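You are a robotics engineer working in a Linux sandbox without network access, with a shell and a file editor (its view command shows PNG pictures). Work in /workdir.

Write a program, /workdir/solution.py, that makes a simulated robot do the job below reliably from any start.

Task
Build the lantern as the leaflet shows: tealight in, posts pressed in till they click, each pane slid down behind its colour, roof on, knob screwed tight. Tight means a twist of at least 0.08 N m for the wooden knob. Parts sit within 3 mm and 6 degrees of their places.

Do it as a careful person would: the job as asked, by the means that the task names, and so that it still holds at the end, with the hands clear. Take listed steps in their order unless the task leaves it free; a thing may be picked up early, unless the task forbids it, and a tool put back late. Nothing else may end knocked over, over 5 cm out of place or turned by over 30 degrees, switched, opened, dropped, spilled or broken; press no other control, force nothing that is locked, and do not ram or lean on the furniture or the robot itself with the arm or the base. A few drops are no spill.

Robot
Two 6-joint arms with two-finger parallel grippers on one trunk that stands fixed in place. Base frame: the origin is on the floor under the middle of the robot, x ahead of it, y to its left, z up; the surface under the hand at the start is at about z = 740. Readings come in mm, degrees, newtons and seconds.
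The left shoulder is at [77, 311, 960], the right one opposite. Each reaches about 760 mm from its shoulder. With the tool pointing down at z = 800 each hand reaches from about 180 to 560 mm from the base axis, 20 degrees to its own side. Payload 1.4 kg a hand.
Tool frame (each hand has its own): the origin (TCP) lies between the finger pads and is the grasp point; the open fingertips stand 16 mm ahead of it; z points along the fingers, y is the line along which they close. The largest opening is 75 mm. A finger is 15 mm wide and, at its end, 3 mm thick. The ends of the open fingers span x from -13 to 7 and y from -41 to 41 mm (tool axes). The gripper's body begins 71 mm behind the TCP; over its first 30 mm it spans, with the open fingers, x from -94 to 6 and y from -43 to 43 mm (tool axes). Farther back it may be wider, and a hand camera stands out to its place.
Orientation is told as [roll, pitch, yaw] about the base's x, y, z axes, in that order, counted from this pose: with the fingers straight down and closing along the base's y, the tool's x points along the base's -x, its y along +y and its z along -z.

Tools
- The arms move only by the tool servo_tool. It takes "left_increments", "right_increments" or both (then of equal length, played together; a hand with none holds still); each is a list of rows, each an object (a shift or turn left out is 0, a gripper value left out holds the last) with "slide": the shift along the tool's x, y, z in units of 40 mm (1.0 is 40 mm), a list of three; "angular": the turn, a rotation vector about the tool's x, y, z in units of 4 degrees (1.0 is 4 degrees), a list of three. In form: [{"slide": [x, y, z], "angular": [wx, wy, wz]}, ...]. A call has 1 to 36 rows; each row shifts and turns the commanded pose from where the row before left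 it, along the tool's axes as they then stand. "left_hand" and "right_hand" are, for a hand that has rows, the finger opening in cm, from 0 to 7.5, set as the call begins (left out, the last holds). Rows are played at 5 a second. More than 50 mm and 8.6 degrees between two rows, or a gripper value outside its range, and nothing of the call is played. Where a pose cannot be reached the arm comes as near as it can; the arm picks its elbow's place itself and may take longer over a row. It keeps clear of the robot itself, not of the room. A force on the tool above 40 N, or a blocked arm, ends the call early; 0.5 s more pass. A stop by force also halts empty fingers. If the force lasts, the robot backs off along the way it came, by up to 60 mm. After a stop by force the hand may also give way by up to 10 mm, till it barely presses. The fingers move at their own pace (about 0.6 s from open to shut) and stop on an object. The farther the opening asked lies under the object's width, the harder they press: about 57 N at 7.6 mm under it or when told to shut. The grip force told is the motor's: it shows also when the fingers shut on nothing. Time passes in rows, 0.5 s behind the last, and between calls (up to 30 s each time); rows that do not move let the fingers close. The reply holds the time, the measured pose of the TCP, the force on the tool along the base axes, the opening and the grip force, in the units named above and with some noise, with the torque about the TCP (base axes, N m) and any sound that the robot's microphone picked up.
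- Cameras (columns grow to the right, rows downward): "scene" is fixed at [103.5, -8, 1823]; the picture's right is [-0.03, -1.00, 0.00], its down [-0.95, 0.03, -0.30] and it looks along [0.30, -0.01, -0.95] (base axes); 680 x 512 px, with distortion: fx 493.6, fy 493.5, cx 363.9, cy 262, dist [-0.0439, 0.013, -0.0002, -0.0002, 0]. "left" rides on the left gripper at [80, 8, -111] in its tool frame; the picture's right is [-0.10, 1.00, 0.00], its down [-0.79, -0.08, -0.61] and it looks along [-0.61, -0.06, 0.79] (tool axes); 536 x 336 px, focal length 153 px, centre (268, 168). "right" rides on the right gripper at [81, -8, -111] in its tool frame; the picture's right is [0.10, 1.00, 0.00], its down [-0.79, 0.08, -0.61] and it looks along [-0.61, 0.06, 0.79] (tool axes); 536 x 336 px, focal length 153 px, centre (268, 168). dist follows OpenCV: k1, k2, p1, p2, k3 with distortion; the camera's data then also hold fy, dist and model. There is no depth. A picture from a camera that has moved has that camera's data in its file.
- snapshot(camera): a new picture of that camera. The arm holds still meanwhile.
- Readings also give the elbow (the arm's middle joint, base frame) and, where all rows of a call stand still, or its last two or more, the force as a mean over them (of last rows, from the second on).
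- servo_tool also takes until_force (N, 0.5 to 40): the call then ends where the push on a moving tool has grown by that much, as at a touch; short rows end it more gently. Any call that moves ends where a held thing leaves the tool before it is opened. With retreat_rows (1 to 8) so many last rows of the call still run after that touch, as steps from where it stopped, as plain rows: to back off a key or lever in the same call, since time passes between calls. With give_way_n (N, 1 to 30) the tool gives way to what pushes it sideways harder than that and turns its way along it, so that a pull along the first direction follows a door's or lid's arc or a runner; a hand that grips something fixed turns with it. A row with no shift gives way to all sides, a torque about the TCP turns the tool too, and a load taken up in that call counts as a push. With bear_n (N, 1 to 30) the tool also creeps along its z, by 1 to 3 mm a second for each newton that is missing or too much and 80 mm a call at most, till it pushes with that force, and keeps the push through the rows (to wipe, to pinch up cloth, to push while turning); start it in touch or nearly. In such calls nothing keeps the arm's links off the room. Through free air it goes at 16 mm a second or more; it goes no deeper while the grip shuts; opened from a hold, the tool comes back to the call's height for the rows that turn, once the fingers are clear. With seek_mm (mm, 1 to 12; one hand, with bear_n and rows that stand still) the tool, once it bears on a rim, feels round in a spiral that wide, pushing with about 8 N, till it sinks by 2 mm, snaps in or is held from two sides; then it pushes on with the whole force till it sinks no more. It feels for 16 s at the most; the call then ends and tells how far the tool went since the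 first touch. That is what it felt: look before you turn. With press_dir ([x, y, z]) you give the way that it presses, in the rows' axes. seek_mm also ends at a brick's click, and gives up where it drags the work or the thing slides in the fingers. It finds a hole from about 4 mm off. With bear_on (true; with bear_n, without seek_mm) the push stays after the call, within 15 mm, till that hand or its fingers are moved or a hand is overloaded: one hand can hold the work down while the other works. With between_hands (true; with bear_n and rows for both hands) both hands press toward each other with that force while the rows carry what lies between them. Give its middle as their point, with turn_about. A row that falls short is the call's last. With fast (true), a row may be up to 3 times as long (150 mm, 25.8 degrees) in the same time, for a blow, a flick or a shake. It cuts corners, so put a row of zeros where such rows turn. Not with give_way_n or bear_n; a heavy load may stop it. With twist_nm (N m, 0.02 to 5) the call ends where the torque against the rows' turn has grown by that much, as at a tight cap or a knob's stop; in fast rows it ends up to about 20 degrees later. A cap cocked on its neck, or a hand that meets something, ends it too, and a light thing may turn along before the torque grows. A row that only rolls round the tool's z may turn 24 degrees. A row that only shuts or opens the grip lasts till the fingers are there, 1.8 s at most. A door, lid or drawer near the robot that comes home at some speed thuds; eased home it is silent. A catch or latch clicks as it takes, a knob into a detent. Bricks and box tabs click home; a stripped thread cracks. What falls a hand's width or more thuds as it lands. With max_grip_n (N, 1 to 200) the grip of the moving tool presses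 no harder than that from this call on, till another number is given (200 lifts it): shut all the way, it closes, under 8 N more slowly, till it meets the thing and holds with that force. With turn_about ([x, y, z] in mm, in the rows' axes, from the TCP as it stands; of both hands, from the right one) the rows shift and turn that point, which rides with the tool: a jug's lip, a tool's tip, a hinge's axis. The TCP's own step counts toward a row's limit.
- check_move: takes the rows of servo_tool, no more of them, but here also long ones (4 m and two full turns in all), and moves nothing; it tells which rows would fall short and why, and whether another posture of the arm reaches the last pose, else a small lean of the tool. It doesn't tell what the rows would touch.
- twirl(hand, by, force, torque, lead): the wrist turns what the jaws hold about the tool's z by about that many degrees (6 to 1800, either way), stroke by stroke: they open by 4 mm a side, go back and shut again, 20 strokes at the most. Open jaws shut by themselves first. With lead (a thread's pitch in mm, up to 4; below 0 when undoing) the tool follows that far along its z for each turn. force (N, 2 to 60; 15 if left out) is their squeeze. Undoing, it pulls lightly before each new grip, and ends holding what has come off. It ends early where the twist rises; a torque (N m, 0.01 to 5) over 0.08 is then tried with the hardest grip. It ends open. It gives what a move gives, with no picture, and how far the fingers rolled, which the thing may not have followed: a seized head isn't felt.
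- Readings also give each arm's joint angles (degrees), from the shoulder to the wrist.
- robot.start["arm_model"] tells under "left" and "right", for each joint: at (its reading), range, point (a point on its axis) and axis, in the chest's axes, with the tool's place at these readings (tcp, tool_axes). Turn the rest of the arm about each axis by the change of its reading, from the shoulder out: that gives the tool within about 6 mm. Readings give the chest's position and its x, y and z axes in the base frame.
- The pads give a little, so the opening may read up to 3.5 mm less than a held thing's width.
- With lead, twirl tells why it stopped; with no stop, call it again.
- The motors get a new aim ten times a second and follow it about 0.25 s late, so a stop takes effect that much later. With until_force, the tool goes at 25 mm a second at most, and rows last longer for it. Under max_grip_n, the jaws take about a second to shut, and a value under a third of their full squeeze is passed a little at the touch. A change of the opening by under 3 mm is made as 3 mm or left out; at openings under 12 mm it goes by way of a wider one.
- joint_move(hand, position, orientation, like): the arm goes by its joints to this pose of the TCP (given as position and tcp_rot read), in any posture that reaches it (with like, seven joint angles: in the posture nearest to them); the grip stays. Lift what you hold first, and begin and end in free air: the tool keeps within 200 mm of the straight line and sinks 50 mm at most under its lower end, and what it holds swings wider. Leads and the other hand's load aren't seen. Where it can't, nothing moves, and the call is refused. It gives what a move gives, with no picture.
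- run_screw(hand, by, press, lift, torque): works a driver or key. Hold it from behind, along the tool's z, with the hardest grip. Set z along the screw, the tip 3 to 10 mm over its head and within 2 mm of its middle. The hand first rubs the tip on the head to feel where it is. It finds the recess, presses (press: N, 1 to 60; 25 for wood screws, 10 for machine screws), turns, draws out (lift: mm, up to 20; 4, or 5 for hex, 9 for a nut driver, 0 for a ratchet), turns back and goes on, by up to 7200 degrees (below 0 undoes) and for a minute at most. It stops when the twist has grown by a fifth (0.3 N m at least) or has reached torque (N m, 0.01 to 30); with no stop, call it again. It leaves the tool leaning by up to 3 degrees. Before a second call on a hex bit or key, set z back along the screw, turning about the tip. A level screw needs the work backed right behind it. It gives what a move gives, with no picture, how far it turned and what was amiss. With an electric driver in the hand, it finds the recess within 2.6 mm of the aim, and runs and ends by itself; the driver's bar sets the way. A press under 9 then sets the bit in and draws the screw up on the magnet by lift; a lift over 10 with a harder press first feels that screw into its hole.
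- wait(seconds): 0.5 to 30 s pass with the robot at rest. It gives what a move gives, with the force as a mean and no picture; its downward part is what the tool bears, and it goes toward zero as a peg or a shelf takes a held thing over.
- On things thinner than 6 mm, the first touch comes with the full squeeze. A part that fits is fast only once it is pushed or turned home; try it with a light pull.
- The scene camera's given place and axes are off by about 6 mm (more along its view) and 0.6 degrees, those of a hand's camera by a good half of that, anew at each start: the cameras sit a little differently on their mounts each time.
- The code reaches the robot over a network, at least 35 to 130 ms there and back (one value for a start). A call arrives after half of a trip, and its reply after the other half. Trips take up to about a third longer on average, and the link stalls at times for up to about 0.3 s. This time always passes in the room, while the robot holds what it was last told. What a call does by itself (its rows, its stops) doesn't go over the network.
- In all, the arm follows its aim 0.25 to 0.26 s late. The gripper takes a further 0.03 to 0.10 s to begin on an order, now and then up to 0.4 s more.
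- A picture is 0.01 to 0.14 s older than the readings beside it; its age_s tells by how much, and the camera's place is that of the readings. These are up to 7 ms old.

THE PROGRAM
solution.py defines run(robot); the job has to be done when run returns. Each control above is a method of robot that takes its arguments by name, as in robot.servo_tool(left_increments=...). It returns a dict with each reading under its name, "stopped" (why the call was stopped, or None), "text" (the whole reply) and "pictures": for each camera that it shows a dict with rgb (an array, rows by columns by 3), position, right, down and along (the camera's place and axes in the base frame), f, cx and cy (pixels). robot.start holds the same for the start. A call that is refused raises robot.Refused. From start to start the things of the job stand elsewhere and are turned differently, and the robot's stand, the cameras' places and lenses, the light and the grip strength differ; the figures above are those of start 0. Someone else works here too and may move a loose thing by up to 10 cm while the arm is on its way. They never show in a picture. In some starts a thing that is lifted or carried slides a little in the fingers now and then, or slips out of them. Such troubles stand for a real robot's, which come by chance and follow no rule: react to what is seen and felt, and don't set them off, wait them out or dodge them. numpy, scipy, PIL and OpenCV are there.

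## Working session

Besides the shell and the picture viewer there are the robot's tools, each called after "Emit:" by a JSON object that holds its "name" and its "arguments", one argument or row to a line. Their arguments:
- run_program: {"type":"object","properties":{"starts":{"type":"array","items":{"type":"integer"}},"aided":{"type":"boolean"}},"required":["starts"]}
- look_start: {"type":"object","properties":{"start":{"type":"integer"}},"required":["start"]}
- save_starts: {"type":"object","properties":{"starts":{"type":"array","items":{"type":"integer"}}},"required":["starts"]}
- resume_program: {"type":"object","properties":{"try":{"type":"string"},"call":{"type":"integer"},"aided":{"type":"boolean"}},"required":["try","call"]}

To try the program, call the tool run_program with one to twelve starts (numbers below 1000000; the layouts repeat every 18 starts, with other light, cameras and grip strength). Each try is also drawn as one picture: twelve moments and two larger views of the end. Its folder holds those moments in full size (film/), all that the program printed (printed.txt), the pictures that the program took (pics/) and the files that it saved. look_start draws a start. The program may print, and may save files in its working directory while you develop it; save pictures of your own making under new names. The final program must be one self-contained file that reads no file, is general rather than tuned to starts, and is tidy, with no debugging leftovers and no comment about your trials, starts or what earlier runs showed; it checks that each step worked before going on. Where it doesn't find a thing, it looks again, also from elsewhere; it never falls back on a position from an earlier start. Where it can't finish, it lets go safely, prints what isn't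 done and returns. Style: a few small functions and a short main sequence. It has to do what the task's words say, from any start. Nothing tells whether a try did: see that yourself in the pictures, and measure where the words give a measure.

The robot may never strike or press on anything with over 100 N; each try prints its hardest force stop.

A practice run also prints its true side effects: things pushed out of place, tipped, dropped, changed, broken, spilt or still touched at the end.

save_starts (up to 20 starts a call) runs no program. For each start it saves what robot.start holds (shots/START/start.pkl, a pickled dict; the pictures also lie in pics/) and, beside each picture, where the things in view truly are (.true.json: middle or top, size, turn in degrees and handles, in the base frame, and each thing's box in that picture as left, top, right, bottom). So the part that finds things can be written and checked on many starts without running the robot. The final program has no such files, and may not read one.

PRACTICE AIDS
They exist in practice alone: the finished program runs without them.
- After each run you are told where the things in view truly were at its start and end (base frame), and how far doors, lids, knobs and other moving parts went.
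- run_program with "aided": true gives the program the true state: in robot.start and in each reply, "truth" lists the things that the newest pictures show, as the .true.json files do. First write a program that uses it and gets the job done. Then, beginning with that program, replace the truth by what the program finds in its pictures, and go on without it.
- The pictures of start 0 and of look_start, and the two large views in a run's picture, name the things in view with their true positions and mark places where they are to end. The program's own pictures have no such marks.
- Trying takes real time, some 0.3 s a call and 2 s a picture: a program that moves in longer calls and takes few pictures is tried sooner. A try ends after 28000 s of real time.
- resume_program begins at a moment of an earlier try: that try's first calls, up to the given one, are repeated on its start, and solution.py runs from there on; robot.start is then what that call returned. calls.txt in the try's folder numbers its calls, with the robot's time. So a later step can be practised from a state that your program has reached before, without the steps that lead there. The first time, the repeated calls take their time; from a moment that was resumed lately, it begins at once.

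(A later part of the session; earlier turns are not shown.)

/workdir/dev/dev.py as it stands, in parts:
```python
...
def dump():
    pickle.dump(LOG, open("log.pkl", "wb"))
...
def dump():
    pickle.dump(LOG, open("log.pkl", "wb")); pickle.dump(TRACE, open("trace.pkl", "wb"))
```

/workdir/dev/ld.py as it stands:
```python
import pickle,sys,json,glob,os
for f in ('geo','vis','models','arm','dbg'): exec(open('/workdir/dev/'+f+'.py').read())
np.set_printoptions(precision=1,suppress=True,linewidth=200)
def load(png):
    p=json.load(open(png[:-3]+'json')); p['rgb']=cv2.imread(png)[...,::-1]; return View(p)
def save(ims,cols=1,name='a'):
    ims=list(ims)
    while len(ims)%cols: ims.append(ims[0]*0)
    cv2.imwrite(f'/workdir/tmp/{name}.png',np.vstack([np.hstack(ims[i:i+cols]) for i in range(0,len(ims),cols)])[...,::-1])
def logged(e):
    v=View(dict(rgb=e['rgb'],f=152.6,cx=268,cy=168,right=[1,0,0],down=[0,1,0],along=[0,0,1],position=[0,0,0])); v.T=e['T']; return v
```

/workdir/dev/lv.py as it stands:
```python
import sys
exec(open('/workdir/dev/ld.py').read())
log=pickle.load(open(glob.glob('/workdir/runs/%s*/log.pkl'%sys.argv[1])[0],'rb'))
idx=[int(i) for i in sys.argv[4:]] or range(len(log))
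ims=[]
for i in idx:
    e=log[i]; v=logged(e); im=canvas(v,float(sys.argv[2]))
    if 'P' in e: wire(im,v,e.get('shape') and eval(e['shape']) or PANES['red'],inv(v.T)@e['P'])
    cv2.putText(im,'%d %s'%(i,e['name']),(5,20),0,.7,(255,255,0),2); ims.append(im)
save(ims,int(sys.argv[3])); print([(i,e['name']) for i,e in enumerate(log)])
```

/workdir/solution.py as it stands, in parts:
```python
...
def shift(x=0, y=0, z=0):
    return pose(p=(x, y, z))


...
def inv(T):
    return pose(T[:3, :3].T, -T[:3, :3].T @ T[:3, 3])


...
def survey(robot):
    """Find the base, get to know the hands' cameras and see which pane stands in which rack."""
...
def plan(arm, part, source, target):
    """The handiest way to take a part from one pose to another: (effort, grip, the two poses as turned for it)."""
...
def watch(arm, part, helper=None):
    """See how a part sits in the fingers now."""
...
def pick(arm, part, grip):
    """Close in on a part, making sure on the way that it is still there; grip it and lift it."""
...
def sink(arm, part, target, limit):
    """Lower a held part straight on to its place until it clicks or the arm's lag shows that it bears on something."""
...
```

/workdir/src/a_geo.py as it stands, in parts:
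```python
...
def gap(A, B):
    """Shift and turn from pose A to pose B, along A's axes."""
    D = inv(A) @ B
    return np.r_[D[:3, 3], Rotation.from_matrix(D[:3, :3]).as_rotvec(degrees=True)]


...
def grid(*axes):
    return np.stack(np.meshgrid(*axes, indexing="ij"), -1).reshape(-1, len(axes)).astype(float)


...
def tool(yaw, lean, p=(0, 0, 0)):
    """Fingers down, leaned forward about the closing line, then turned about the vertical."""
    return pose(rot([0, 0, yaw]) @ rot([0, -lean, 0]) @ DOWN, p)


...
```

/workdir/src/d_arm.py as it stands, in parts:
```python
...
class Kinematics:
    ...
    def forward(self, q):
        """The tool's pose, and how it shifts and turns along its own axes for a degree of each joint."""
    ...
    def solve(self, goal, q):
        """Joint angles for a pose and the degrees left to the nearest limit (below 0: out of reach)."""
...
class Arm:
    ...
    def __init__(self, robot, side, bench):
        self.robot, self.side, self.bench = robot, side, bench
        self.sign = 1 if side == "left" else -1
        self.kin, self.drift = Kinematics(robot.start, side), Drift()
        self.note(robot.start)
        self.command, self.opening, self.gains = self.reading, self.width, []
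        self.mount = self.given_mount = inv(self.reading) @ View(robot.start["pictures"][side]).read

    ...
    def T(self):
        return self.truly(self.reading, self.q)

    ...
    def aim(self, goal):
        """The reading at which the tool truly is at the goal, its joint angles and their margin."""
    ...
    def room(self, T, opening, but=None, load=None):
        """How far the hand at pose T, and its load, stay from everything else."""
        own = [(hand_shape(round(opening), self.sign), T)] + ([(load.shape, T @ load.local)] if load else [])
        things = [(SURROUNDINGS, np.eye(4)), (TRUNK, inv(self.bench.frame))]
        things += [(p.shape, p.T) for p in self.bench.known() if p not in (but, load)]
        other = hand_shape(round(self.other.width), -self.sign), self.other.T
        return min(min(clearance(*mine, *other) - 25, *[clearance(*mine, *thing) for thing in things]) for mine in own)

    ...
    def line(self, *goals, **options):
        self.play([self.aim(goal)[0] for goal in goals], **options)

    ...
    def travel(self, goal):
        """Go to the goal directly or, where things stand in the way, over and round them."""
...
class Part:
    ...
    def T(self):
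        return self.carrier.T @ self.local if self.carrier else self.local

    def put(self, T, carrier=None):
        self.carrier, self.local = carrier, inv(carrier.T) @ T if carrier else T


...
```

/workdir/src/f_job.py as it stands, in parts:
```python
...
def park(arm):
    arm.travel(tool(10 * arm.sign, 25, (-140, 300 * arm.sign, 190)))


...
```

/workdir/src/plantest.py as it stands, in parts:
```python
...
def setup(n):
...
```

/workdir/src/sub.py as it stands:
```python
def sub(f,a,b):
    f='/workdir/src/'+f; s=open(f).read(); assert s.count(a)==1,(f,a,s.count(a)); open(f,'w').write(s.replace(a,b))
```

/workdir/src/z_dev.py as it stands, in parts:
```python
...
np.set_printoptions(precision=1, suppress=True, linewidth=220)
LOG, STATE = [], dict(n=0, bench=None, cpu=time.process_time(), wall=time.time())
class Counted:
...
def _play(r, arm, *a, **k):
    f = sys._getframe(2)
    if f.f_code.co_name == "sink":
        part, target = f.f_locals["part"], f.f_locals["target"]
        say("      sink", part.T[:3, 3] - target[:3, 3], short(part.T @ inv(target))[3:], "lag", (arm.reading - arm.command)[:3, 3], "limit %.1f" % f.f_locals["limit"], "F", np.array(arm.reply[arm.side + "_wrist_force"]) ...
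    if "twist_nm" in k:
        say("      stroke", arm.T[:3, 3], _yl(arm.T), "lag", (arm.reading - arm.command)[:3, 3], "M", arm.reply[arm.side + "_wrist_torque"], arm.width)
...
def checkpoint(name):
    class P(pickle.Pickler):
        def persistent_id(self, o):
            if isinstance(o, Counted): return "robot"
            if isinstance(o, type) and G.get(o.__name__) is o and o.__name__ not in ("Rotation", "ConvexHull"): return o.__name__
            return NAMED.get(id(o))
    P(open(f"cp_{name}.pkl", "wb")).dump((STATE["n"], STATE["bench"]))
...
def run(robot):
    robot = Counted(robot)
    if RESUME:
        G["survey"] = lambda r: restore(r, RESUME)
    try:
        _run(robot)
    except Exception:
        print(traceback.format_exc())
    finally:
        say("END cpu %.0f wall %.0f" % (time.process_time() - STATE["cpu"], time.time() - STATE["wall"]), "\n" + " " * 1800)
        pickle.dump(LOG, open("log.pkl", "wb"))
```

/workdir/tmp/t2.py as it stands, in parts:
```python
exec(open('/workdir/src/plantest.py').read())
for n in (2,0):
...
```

```bash
cd /workdir/src; python - <<'E'
exec(open('/workdir/src/sub.py').read())
sub('z_dev.py','''    f = sys._getframe(2)
    if f.f_code.co_name == "sink":''','''    f = sys._getframe(2)
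    CALLS.append(dict(n=STATE["n"], side=arm.side, by=f.f_code.co_name, command=arm.command, reading=arm.reading, q=arm.q, J=arm.kin.forward(arm.q)[1], T=arm.T,
                      force=arm.reply[arm.side + "_wrist_force"], torque=arm.reply[arm.side + "_wrist_torque"]))
    if f.f_code.co_name == "sink":''')
sub('z_dev.py','LOG, STATE = [],','CALLS = []\nLOG, STATE = [],')
sub('z_dev.py','''        pickle.dump(LOG, open("log.pkl", "wb"))''','''        pickle.dump(LOG, open("log.pkl", "wb"))
        pickle.dump(CALLS, open("calls.pkl", "wb"))''')
sub('d_arm.py','self.command, self.opening, self.gains = self.reading, self.width, []','self.command, self.opening, self.gains = self.reading, 75, []')
E
cat > mk.sh <<'E'
#!/bin/bash
# mk.sh [checkpoint path] [experiment file] : development build;  mk.sh final : clean build
cd /workdir/src
if [ "$1" = final ]; then cat [a-g]_*.py > ../solution.py
else (cat [a-g]_*.py z_dev.py; echo "RESUME = '$1'"; [ -n "$2" ] && cat $2) > ../solution.py; fi
python -c "import ast;ast.parse(open('/workdir/solution.py').read())" && wc -l ../solution.py
E
cat > ../tmp/x1.py <<'E'
def _run(robot):
    bench = survey(robot); arm = bench.left; part = bench.parts[3]; base = bench.base
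    effort, grip, taken, placed = plan(arm, part, part.T, base.T @ part.home)
    part.put(taken); home = inv(base.T) @ placed
    pick(arm, part, grip)
    target = base.T @ home
    arm.travel(shift(z=29) @ target @ inv(part.local))
    watch(arm, part); arm.line(shift(z=16) @ target @ inv(part.local), step=5); watch(arm, part)
    STATE["bench"] = bench; part.placed = home; checkpoint(STATE["n"])
    sink(arm, part, shift(-4, 0, 0) @ target, 16)
E
./mk.sh /workdir/runs/020_start7/cp_130.pkl /workdir/tmp/x1.py
```

```text
1202 ../solution.py
```

Emit:
{"name": "resume_program", "arguments": {
  "try": "020_start7",
  "call": 130,
  "aided": true
}}

```text
start 7: the program ran to its end; ended at 181 s after 28 calls; force stops 0; side effects: lantern post is still touched; picture: runs/021_start7/film.png
truly, at the start (base frame, mm): beeswax tealight middle [525.0, -405.0, 756.0], turned -90.0 degrees; red glass pane middle [442.0, -315.0, 798.0], turned -90.0 degrees; blue glass pane middle [542.0, -200.0, 798.0], turned -90.0 degrees; yellow glass pane middle [442.0, -205.0, 798.0], turned -90.0 degrees; green glass pane middle [542.0, -310.0, 798.0], turned -90.0 degrees; lantern roof middle [433.0, 194.0, 777.0], turned 4.0 degrees; grooved lantern post middle [553.0, 275.0, 807.0], turned -90.0 degrees; grooved lantern post middle [553.0, 215.0, 807.0], turned -90.0 degrees; grooved lantern post middle [553.0, 155.0, 807.0], turned -90.0 degrees; grooved lantern post middle [553.0, 95.0, 807.0], turned -90.0 degrees; wooden knob middle [495.0, 392.0, 753.0], turned 23.0 degrees; purple moon cloth middle [418.0, 555.0, 763.0], its own corners [[350.0, 593.0, 740.0], [337.0, 482.0, 741.0], [557.0, 464.0, 740.0], [476.0, 664.0, 740.0]], 38% lying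 open
truly, at the end (base frame, mm): beeswax tealight middle [485.0, -41.0, 771.0], turned -71.0 degrees; red glass pane middle [442.0, -315.0, 798.0], turned -90.0 degrees; blue glass pane middle [542.0, -200.0, 798.0], turned -90.0 degrees; yellow glass pane middle [442.0, -205.0, 798.0], turned -90.0 degrees; green glass pane middle [542.0, -310.0, 798.0], turned -90.0 degrees; lantern roof middle [433.0, 194.0, 777.0], turned 4.0 degrees; grooved lantern post middle [553.0, 275.0, 807.0], turned -90.0 degrees; grooved lantern post middle [437.0, -86.0, 824.0], turned -90.0 degrees; grooved lantern post middle [529.0, 4.0, 814.0], turned -89.0 degrees; grooved lantern post middle [530.0, -84.0, 814.0], turned -89.0 degrees; wooden knob middle [495.0, 392.0, 753.0], turned 23.0 degrees; slate lantern base middle [485.0, -40.0, 759.0], turned -90.0 degrees; lantern board middle [485.0, -40.0, 752.0], turned -90.0 degrees; lantern leaflet middle [711.0, -51.0, 873.0], turned -92.0 degrees
[1.4 0.9 0.5] limit 16.0 F [ 1.9 -4.3  2.8]
[153 174s]       sink [2.9 0.7 9.4] [ 0.3 -0.7  0.1] lag [2.8 1.2 3.3] limit 16.0 F [ 0.1 -0.9  5.5]
[154 176s]       sink [3.3 0.8 8.8] [ 0.2 -1.1  0.3] lag [3.8 1.5 6.2] limit 16.0 F [-4.   5.2  4.7]
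[155 177s]       sink [3.1 0.4 8.3] [ 0.2 -0.9  0.4] lag [5.1 1.5 9.2] limit 16.0 F [-3.8  4.7  7.6]
[156 178s]       sink [ 3.9 -0.1  7.9] [-0.1 -1.   0.2] lag [ 6.9  1.4 12.3] limit 16.0 F [-2.1 -1.5 11.7]
[157 179s]       sink [ 4.9 -0.2  6.8] [-0.2 -1.1  0.4] lag [ 9.4  1.6 14.7] limit 16.0 F [-4.6  2.2 12.3]
[158 181s]       sink [ 5.2 -0.5  6.5] [-0.2 -1.   0.4] lag [12.2  1.5 17.9] limit 16.0 F [-3.4  0.5 14.1]
[158 181s] END cpu 2 wall 378
```

```bash
cd /workdir; cat > tmp/k.py <<'E'
import sys; sys.argv=['x']
exec(open('/workdir/src/lv.py').read())
np.set_printoptions(precision=2)
C=pickle.load(open('runs/021_start7/calls.pkl','rb'))
X=[];Y=[]
for c in C:
    J=c['J']; R=c['reading'][:3,:3]
    dq=np.linalg.solve(J,gap(c['command'],c['reading']))
    w=np.r_[R.T@c['force']/1000*180/np.pi, R.T@c['torque']]
    tau=J.T@w
    print(c['n'],c['by'],'dq',dq,'tau',tau, 'F',c['force'],c['torque'])
    X.append(dq);Y.append(tau)
X=np.array(X);Y=np.array(Y)
for j in range(6):
    p=np.polyfit(X[:,j],Y[:,j],1); print(j,p[0]*180/np.pi,p[1],np.std(Y[:,j]-np.polyval(p,X[:,j])))
E
python tmp/k.py
```

```text
131 swing dq [-0.09  0.58 -0.47 -0.11  0.02  0.07] tau [-0.29  1.57  1.07  0.3  -0.1   0.04] F [0.4, 0.4, -3.1] [-0.08, -0.06, -0.02]
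132 swing dq [-0.22  0.5  -0.37  0.13  0.16  0.23] tau [ 0.31 -0.1  -1.59 -1.07 -0.16  0.1 ] F [5.8, -1.7, 0.1] [-0.01, 0.07, 0.04]
133 swing dq [-0.29 -0.05 -0.21  0.06  0.08  0.23] tau [-0.26 -0.79 -1.33 -0.67  0.06  0.02] F [2.9, 0.0, 1.4] [-0.02, 0.08, 0.02]
135 line dq [-0.29 -0.21 -0.09  0.36 -0.23  0.02] tau [ 0.51 -0.49 -1.11 -0.55 -0.18 -0.03] F [2.7, -1.4, 0.7] [0.07, 0.09, -0.05]
137 line dq [-0.36 -0.1  -0.41  0.73 -0.11  0.18] tau [ 0.08 -1.37 -0.92 -0.35  0.01 -0.01] F [-0.3, -0.1, 3.1] [0.01, 0.09, -0.01]
139 settle dq [-0.32 -0.08  0.03  0.27 -0.31 -0.  ] tau [ 0.19 -0.11  1.17  0.73  0.01 -0.01] F [-4.7, 0.4, 1.5] [0.01, 0.11, 0.02]
140 settle dq [-0.3   0.03  0.01 -0.07 -0.38 -0.03] tau [-0.15  0.09  1.72  0.99  0.09 -0.08] F [-6.1, 1.5, 1.3] [-0.02, 0.05, -0.06]
141 settle dq [-0.31  0.12  0.03 -0.37 -0.56 -0.14] tau [-0.2   0.07  1.2   0.69  0.07 -0.07] F [-4.2, 1.3, 0.9] [-0.04, 0.04, -0.07]
142 fingers dq [-0.27  0.14 -0.07 -0.25 -0.15 -0.04] tau [-0.21  0.05  0.86  0.46  0.13 -0.01] F [-3.1, 0.9, 0.5] [-0.01, -0.05, 0.03]
143 line dq [-0.25  0.2   0.3  -0.2  -0.14 -0.04] tau [ 0.09  2.1   1.68  0.67 -0.08  0.04] F [-0.3, -0.2, -4.5] [-0.01, -0.08, 0.03]
145 swing dq [-0.33  0.34  0.19 -0.56 -0.51 -0.48] tau [ 0.17  0.37 -1.39 -0.96 -0.18  0.02] F [6.3, -1.5, -1.8] [0.01, -0.05, -0.06]
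146 swing dq [-0.45  0.09 -0.19 -0.39 -0.67 -1.06] tau [-0.06  0.97  1.2   0.59 -0.13 -0.09] F [-1.2, 1.9, -1.9] [-0.05, 0.02, -0.07]
147 swing dq [-0.35 -0.53  0.88 -0.22 -0.17 -0.11] tau [-1.02  1.32  2.62  1.72  0.42 -0.3 ] F [-4.0, 6.6, -1.5] [0.05, -0.02, 0.04]
149 line dq [-0.39  0.09 -0.31  0.74 -0.48 -0.06] tau [-0.12  0.53  1.77  1.27  0.17 -0.19] F [-4.3, 4.7, 0.0] [-0.01, 0.02, 0.0]
151 sink dq [-0.24  0.18 -0.42  0.49 -0.52 -0.37] tau [ 0.53 -0.19 -0.19 -0.07 -0.16  0.  ] F [-0.5, -0.8, 0.4] [0.02, 0.05, -0.03]
152 sink dq [-0.2  -0.09  0.08 -0.27 -0.21 -0.68] tau [ 0.88 -1.7  -2.12 -1.05 -0.3   0.16] F [1.9, -4.3, 2.8] [0.03, 0.21, -0.01]
153 sink dq [-0.16 -0.17 -0.17 -0.2   0.41 -0.92] tau [ 0.39 -2.65 -1.84 -0.47  0.08 -0.1 ] F [0.1, -0.9, 5.5] [0.1, 0.29, -0.09]
154 sink dq [ 0.01 -0.41  0.02 -0.66  1.34 -1.1 ] tau [-0.32 -1.7   0.42  0.94  0.52 -0.34] F [-4.0, 5.2, 4.7] [0.07, 0.13, -0.08]
155 sink dq [ 0.1  -0.49 -0.28 -0.49  2.03 -1.05] tau [-0.23 -3.09 -0.57  0.69  0.64 -0.38] F [-3.8, 4.7, 7.6] [0.16, 0.26, -0.06]
156 sink dq [ 0.12 -0.82 -0.03 -1.14  2.52 -1.36] tau [ 1.38 -5.61 -3.55 -0.8   0.3  -0.12] F [-2.1, -1.5, 11.7] [0.24, 0.38, 0.01]
157 sink dq [ 0.07 -1.06  0.24 -1.9   3.08 -1.48] tau [ 0.99 -5.57 -2.53 -0.04  0.52 -0.25] F [-4.6, 2.2, 12.3] [0.17, 0.39, -0.02]
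158 sink dq [-0.   -1.25  0.12 -2.22  3.55 -1.6 ] tau [ 1.16 -6.66 -3.71 -0.61  0.53 -0.2 ] F [-3.4, 0.5, 14.1] [0.19, 0.41, -0.03]
0 91.33063487909205 0.5008504938267178 0.4869621980913588
1 246.44768437880555 -0.45862623008544556 1.2360879436355394
2 52.1404627081445 -0.2789632232151481 1.7516270767938005
3 11.42074765752165 0.166946603762053 0.7865174187076419
4 9.466177686966319 0.036394343767985574 0.17480378281405434
5 7.3893086745684675 -0.023825297390731127 0.11577389210915001
```

```bash
cd /workdir; cat >> tmp/k.py <<'E'
c=C[-1]; J=c['J']; R=c['reading'][:3,:3]; print(c['q'])
for F in np.eye(3):
    tau=J[:3].T@(R.T@F)/1000*180/np.pi
    print(F,'tau',tau)
    for k in ([80,80,80,10,10,10],[200,250,250,10,10,10],[200,250,250,20,10,10],[200,250,250,40,10,10]):
        dq=np.degrees(tau/k); d=J@dq; print('   ',k,'dq*14',dq*14,'shift',R@d[:3]*14,'turn',R@d[3:]*14)
d=gap(c['command'],c['reading']); print(R@d[:3],R@d[3:])
E
python tmp/k.py | tail -17
```

```text
[ 55.   42.1  82.9  18.5 130.1  39.9]
[1. 0. 0.] tau [-0.39 -0.05 -0.16 -0.11  0.09 -0.  ]
    [80, 80, 80, 10, 10, 10] dq*14 [-3.9  -0.52 -1.65 -9.04  7.21 -0.05] shift [60.84  8.65 39.5 ] turn [ -5.82 -11.18   8.16]
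    [200, 250, 250, 10, 10, 10] dq*14 [-1.56 -0.17 -0.53 -9.04  7.21 -0.05] shift [41.36 -1.69 29.63] turn [ -4.61 -10.33   5.82]
    [200, 250, 250, 20, 10, 10] dq*14 [-1.56 -0.17 -0.53 -4.52  7.21 -0.05] shift [32.47 11.   21.46] turn [-0.91 -7.73  5.82]
    [200, 250, 250, 40, 10, 10] dq*14 [-1.56 -0.17 -0.53 -2.26  7.21 -0.05] shift [28.03 17.34 17.37] turn [ 0.94 -6.44  5.82]
[0. 1. 0.] tau [-0.38  0.07  0.24  0.16  0.13 -0.04]
    [80, 80, 80, 10, 10, 10] dq*14 [-3.78  0.75  2.36 12.9  10.04 -3.53] shift [  8.65  96.47 -31.94] turn [20.52  2.58  7.61]
    [200, 250, 250, 10, 10, 10] dq*14 [-1.51  0.24  0.76 12.9  10.04 -3.53] shift [ -1.69  74.24 -17.86] turn [18.79  1.36  5.34]
    [200, 250, 250, 20, 10, 10] dq*14 [-1.51  0.24  0.76  6.45 10.04 -3.53] shift [11.   56.15 -6.2 ] turn [13.51 -2.34  5.33]
    [200, 250, 250, 40, 10, 10] dq*14 [-1.51  0.24  0.76  3.22 10.04 -3.53] shift [17.34 47.1  -0.37] turn [10.87 -4.19  5.33]
[0. 0. 1.] tau [-0.   -0.52 -0.34 -0.1   0.07 -0.  ]
    [80, 80, 80, 10, 10, 10] dq*14 [-0.   -5.17 -3.4  -8.31  5.51 -0.05] shift [ 39.5  -31.94  88.24] turn [-11.23 -13.32   3.25]
    [200, 250, 250, 10, 10, 10] dq*14 [-0.   -1.65 -1.09 -8.31  5.51 -0.05] shift [ 29.63 -17.86  42.95] turn [-6.47 -9.97  3.25]
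    [200, 250, 250, 20, 10, 10] dq*14 [-0.   -1.65 -1.09 -4.16  5.51 -0.05] shift [21.46 -6.2  35.44] turn [-3.06 -7.59  3.25]
    [200, 250, 250, 40, 10, 10] dq*14 [-0.   -1.65 -1.09 -2.08  5.51 -0.05] shift [17.37 -0.37 31.68] turn [-1.36 -6.39  3.25]
[10.77  1.63 18.81] [ 0.15 -4.26  1.13]
```

```bash
cd /workdir; cat src/plantest.py
```

```text
"""Plans (no physics) for the saved layouts."""
import sys, json, time
exec(open('/workdir/src/lv.py').read())
class Stub:
    def __init__(s,n): s.start=pickle.load(open(f'/workdir/shots/{n}/start.pkl','rb'))
def yl(T):
    z, y = T[:3, 2], T[:3, 1]
    return "%4.0f/%3.0f" % (np.degrees(np.arctan2(-y[0], y[1])), np.degrees(np.arctan2(z[0] * y[1] - z[1] * y[0], -z[2])))
ways=[]
def swing(self,q): self.q=q; self.reading=self.command=self.kin.forward(q)[0]; ways.append(1)
def line(self,*g,**k): 
    r,q,m=self.aim(g[-1]); self.q=q; self.reading=self.command=r
    if m<1: print('   line out of reach',m)
Arm.swing=swing; Arm.line=line
def setup(n):
    th={}
    for f in glob.glob(f'/workdir/shots/{n}/pics/*.true.json'):
        for t in json.load(open(f))['things']: th.setdefault(t['name'],t)
    b=Bench(Stub(n)); o=np.array(th['blue glass pane']['centre'])-[57,-160,29]; b.frame=shift(*o); b.base=Part('base',BASE,np.eye(4))
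    posts=[Part("post", POST.shape, shift(x, y, -8), POST, shift(i * SOCKET, j * SOCKET, -1)) for (x, y), (i, j) in zip(POST_RACK, [(1, -1), (1, 1), (-1, -1), (-1, 1)])]
    slot=dict(zip(("blue", "green", "yellow", "red"),PANE_RACK))
    panes=[Part(c+' pane',PANES[c].shape,shift(*slot[c],-20)@pitch(2),PANES[c],spin(90*k)@shift(SOCKET)) for k,c in enumerate(SIDES)]
    t=th['beeswax tealight']; tea=Part('tealight',TEALIGHT.shape,shift(*(t['centre']-o))@pose(rot([t['tilt'],0,0]))@shift(z=-7.5),TEALIGHT,shift(z=-4))
    t=th['lantern roof']; roof=Part('roof',ROOF.shape,shift(*(t['centre']-o))@spin(t['yaw']+90)@shift(z=-28),ROOF,shift(z=94))
    t=th['wooden knob']; knob=Part('knob',KNOB.shape,shift(*(t['centre']-o))@spin(t['yaw'])@pitch(t['tilt'])@shift(z=-17),KNOB,shift(z=141))
    b.parts=[tea,*posts,*panes,roof,knob]; return b
def do(arm,part):
    t=time.time(); e,grip,src,dst=plan(arm,part,part.T,part.home); t=time.time()-t
    if grip is None:
        print('  ',part.name,'NO PLAN',gap(np.eye(4),part.T)); t=time.time()
        global pick,lower,let_go,find
        pick=lambda a,p,g:(print('     shunt',yl(p.T@g),g[:3,3],end=''),setattr(p,'g',g)); lower=lambda a,p,f:(p.put(f()),print(' ->',yl(p.T@p.g),p.T[:3,3])); let_go=find=lambda *a:0
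        try: shunt(arm,part,part.home); print('     %.0fs'%(time.time()-t)); return do(arm,part)
        except Trouble as e: print(e); part.put(part.home); return
    ways.clear(); arm.opening=arm.width=part.kind.opening; part.put(src)
    try:
        arm.travel(shift(z=LIFT)@src@grip); n1=len(ways); arm.line(src@grip); part.put(src,arm); arm.opening=0; arm.width=part.kind.width; arm.line(shift(z=LIFT)@arm.T)
        arm.travel(shift(z=part.kind.entry+20+7*(part.kind is KNOB))@dst@grip); arm.line(dst@grip)
    except Trouble as tr: print('   TROUBLE',tr); n1=-1
    part.put(dst); arm.line(shift(z=LIFT)@dst@grip); arm.opening=arm.width=part.kind.opening
    print('  %-12s %.1f'%(part.name,e),yl(src@grip),'->',yl(dst@grip),'legs',n1,len(ways)-n1,'%.1fs'%t)
if __name__=='__main__' and sys.argv[0].endswith('plantest.py'):
  for n in map(int,sys.argv[2:]):
    print('layout',n); b=setup(n); L,R=b.left,b.right; park(L); park(R)
    full=sys.argv[1]=='full'
    do(R,b.parts[0]); park(R)
    for p in b.parts[1:5]: do(L,p) if full else p.put(p.home)
    park(L); panes=b.parts[5:9]
    while panes:
        p=min(panes,key=lambda p:plan(R,p,p.T,p.home)[0]) if full else panes[0]; panes.remove(p)
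        if full: L.opening=L.width=0; L.travel(tool(-65, 58, (-70, 170, 200))); do(R,p)
        else: p.put(p.home)
    park(R); do(L,b.parts[9]); do(L,b.parts[10]); park(L)
```

```bash
cd /workdir; cat > tmp/o.py <<'E'
import sys; sys.argv=['x']
exec(open('/workdir/src/plantest.py').read())
res={}
for n in (2,0,7,9):
    b=setup(n); L,R=b.left,b.right; park(L); park(R)
    for p in b.parts[:5]: p.put(p.home)
    for x,y,yaw in grid((-220,-180,-140,-100,-70),(100,135,170),(-100,-85,-70,-55,-40)):
        T=tool(yaw,55,(x,y,200)); c=(T@L.mount)[:3,3]
        res.setdefault((x,y,yaw),[np.degrees(np.arctan2(c[1],-44-c[0]))]).append((round(L.aim(T)[2]),round(L.room(T,0))))
for k,v in res.items():
    if min(m for m,r in v[1:])>5 and min(r for m,r in v[1:])>15: print(np.array(k),'az %.0f'%v[0],'off %.0f'%(v[0]+k[2]),v[1:])
E
python tmp/o.py
```

```text
[-220.  100. -100.] az 58 off -42 [(34, 35), (36, 35), (38, 35), (41, 35)]
[-220.  100.  -85.] az 53 off -32 [(40, 35), (32, 35), (41, 35), (33, 35)]
[-220.  135. -100.] az 62 off -38 [(24, 35), (26, 35), (35, 35), (37, 35)]
[-220.  135.  -85.] az 56 off -29 [(37, 35), (33, 35), (40, 35), (32, 35)]
[-220.  170. -100.] az 65 off -35 [(13, 35), (11, 35), (30, 35), (31, 35)]
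[-220.  170.  -85.] az 60 off -25 [(31, 35), (26, 35), (39, 35), (33, 35)]
[-180.  100. -100.] az 66 off -34 [(33, 35), (34, 35), (36, 35), (38, 35)]
[-180.  100.  -85.] az 59 off -26 [(39, 35), (38, 35), (45, 35), (39, 35)]
[-180.  100.  -70.] az 53 off -17 [(38, 35), (31, 35), (41, 35), (33, 35)]
[-180.  135. -100.] az 69 off -31 [(23, 35), (25, 35), (34, 35), (35, 35)]
[-180.  135.  -85.] az 63 off -22 [(36, 35), (37, 35), (41, 35), (38, 35)]
[-180.  135.  -70.] az 57 off -13 [(38, 35), (31, 35), (39, 35), (32, 35)]
[-180.  170. -100.] az 71 off -29 [(13, 35), (13, 35), (27, 35), (30, 35)]
[-180.  170.  -85.] az 65 off -20 [(33, 35), (30, 35), (37, 35), (39, 35)]
[-180.  170.  -70.] az 60 off -10 [(40, 35), (33, 35), (38, 35), (31, 35)]
[-140.  100. -100.] az 75 off -25 [(29, 35), (34, 35), (35, 35), (36, 35)]
[-140.  100.  -85.] az 67 off -18 [(38, 35), (40, 35), (43, 35), (46, 35)]
[-140.  100.  -70.] az 60 off -10 [(45, 35), (37, 35), (47, 35), (39, 35)]
[-140.  100.  -55.] az 52 off -3 [(39, 35), (32, 34), (43, 35), (35, 34)]
[-140.  135. -100.] az 77 off -23 [(20, 35), (23, 35), (33, 35), (34, 35)]
[-140.  135.  -85.] az 70 off -15 [(35, 35), (36, 35), (40, 35), (42, 35)]
[-140.  135.  -70.] az 63 off -7 [(44, 35), (37, 35), (46, 35), (37, 35)]
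[-140.  135.  -55.] az 56 off 1 [(38, 35), (31, 34), (40, 35), (33, 34)]
[-140.  170. -100.] az 78 off -22 [(11, 35), (13, 35), (24, 35), (28, 35)]
[-140.  170.  -85.] az 72 off -13 [(33, 35), (33, 35), (36, 35), (38, 35)]
[-140.  170.  -70.] az 66 off -4 [(39, 35), (38, 35), (45, 35), (37, 35)]
[-140.  170.  -55.] az 60 off 5 [(38, 35), (31, 34), (38, 35), (31, 34)]
[-100.  100. -100.] az 84 off -16 [(25, 35), (31, 35), (34, 35), (35, 35)]
[-100.  100.  -85.] az 76 off -9 [(37, 35), (38, 35), (41, 35), (43, 35)]
[-100.  100.  -70.] az 68 off -2 [(47, 35), (43, 35), (53, 35), (46, 35)]
[-100.  100.  -55.] az 59 off 4 [(46, 35), (37, 35), (49, 35), (41, 35)]
[-100.  100.  -40.] az 51 off 11 [(42, 35), (35, 35), (47, 35), (40, 35)]
[-100.  135. -100.] az 85 off -15 [(17, 35), (21, 35), (28, 35), (34, 35)]
[-100.  135.  -85.] az 78 off -7 [(35, 35), (36, 35), (38, 35), (40, 35)]
[-100.  135.  -70.] az 70 off 0 [(43, 35), (43, 35), (49, 35), (44, 35)]
[-100.  135.  -55.] az 63 off 8 [(45, 35), (36, 35), (47, 35), (38, 35)]
[-100.  135.  -40.] az 56 off 16 [(40, 35), (33, 35), (44, 35), (36, 35)]
[-100.  170. -100.] az 85 off -15 [(8, 35), (12, 35), (20, 35), (25, 35)]
[-100.  170.  -85.] az 79 off -6 [(32, 35), (33, 35), (36, 35), (37, 35)]
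[-100.  170.  -70.] az 72 off 2 [(39, 35), (39, 35), (45, 35), (43, 35)]
[-100.  170.  -55.] az 66 off 11 [(45, 35), (37, 35), (45, 35), (37, 35)]
[-100.  170.  -40.] az 60 off 20 [(39, 35), (32, 35), (41, 35), (33, 35)]
[ -70.  100. -100.] az 91 off -9 [(21, 35), (27, 35), (31, 35), (35, 35)]
[-70. 100. -85.] az 83 off -2 [(37, 35), (38, 35), (40, 35), (42, 35)]
[-70. 100. -70.] az 74 off 4 [(46, 35), (48, 35), (51, 35), (51, 35)]
[-70. 100. -55.] az 66 off 11 [(52, 35), (42, 35), (55, 35), (46, 35)]
[-70. 100. -40.] az 57 off 17 [(48, 35), (39, 35), (52, 35), (44, 35)]
[ -70.  135. -100.] az 91 off -9 [(13, 35), (19, 35), (24, 35), (31, 35)]
[-70. 135. -85.] az 84 off -1 [(35, 35), (35, 35), (38, 35), (39, 35)]
[-70. 135. -70.] az 76 off 6 [(42, 35), (43, 35), (48, 35), (50, 35)]
[-70. 135. -55.] az 69 off 14 [(51, 35), (41, 35), (53, 35), (43, 35)]
[-70. 135. -40.] az 61 off 21 [(46, 35), (37, 35), (49, 35), (40, 35)]
[-70. 170. -85.] az 84 off -1 [(31, 35), (33, 35), (36, 35), (36, 35)]
[-70. 170. -70.] az 78 off 8 [(39, 35), (39, 35), (44, 35), (45, 35)]
[-70. 170. -55.] az 71 off 16 [(50, 35), (41, 35), (51, 35), (42, 35)]
[-70. 170. -40.] az 65 off 25 [(45, 35), (36, 35), (46, 35), (38, 35)]
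```

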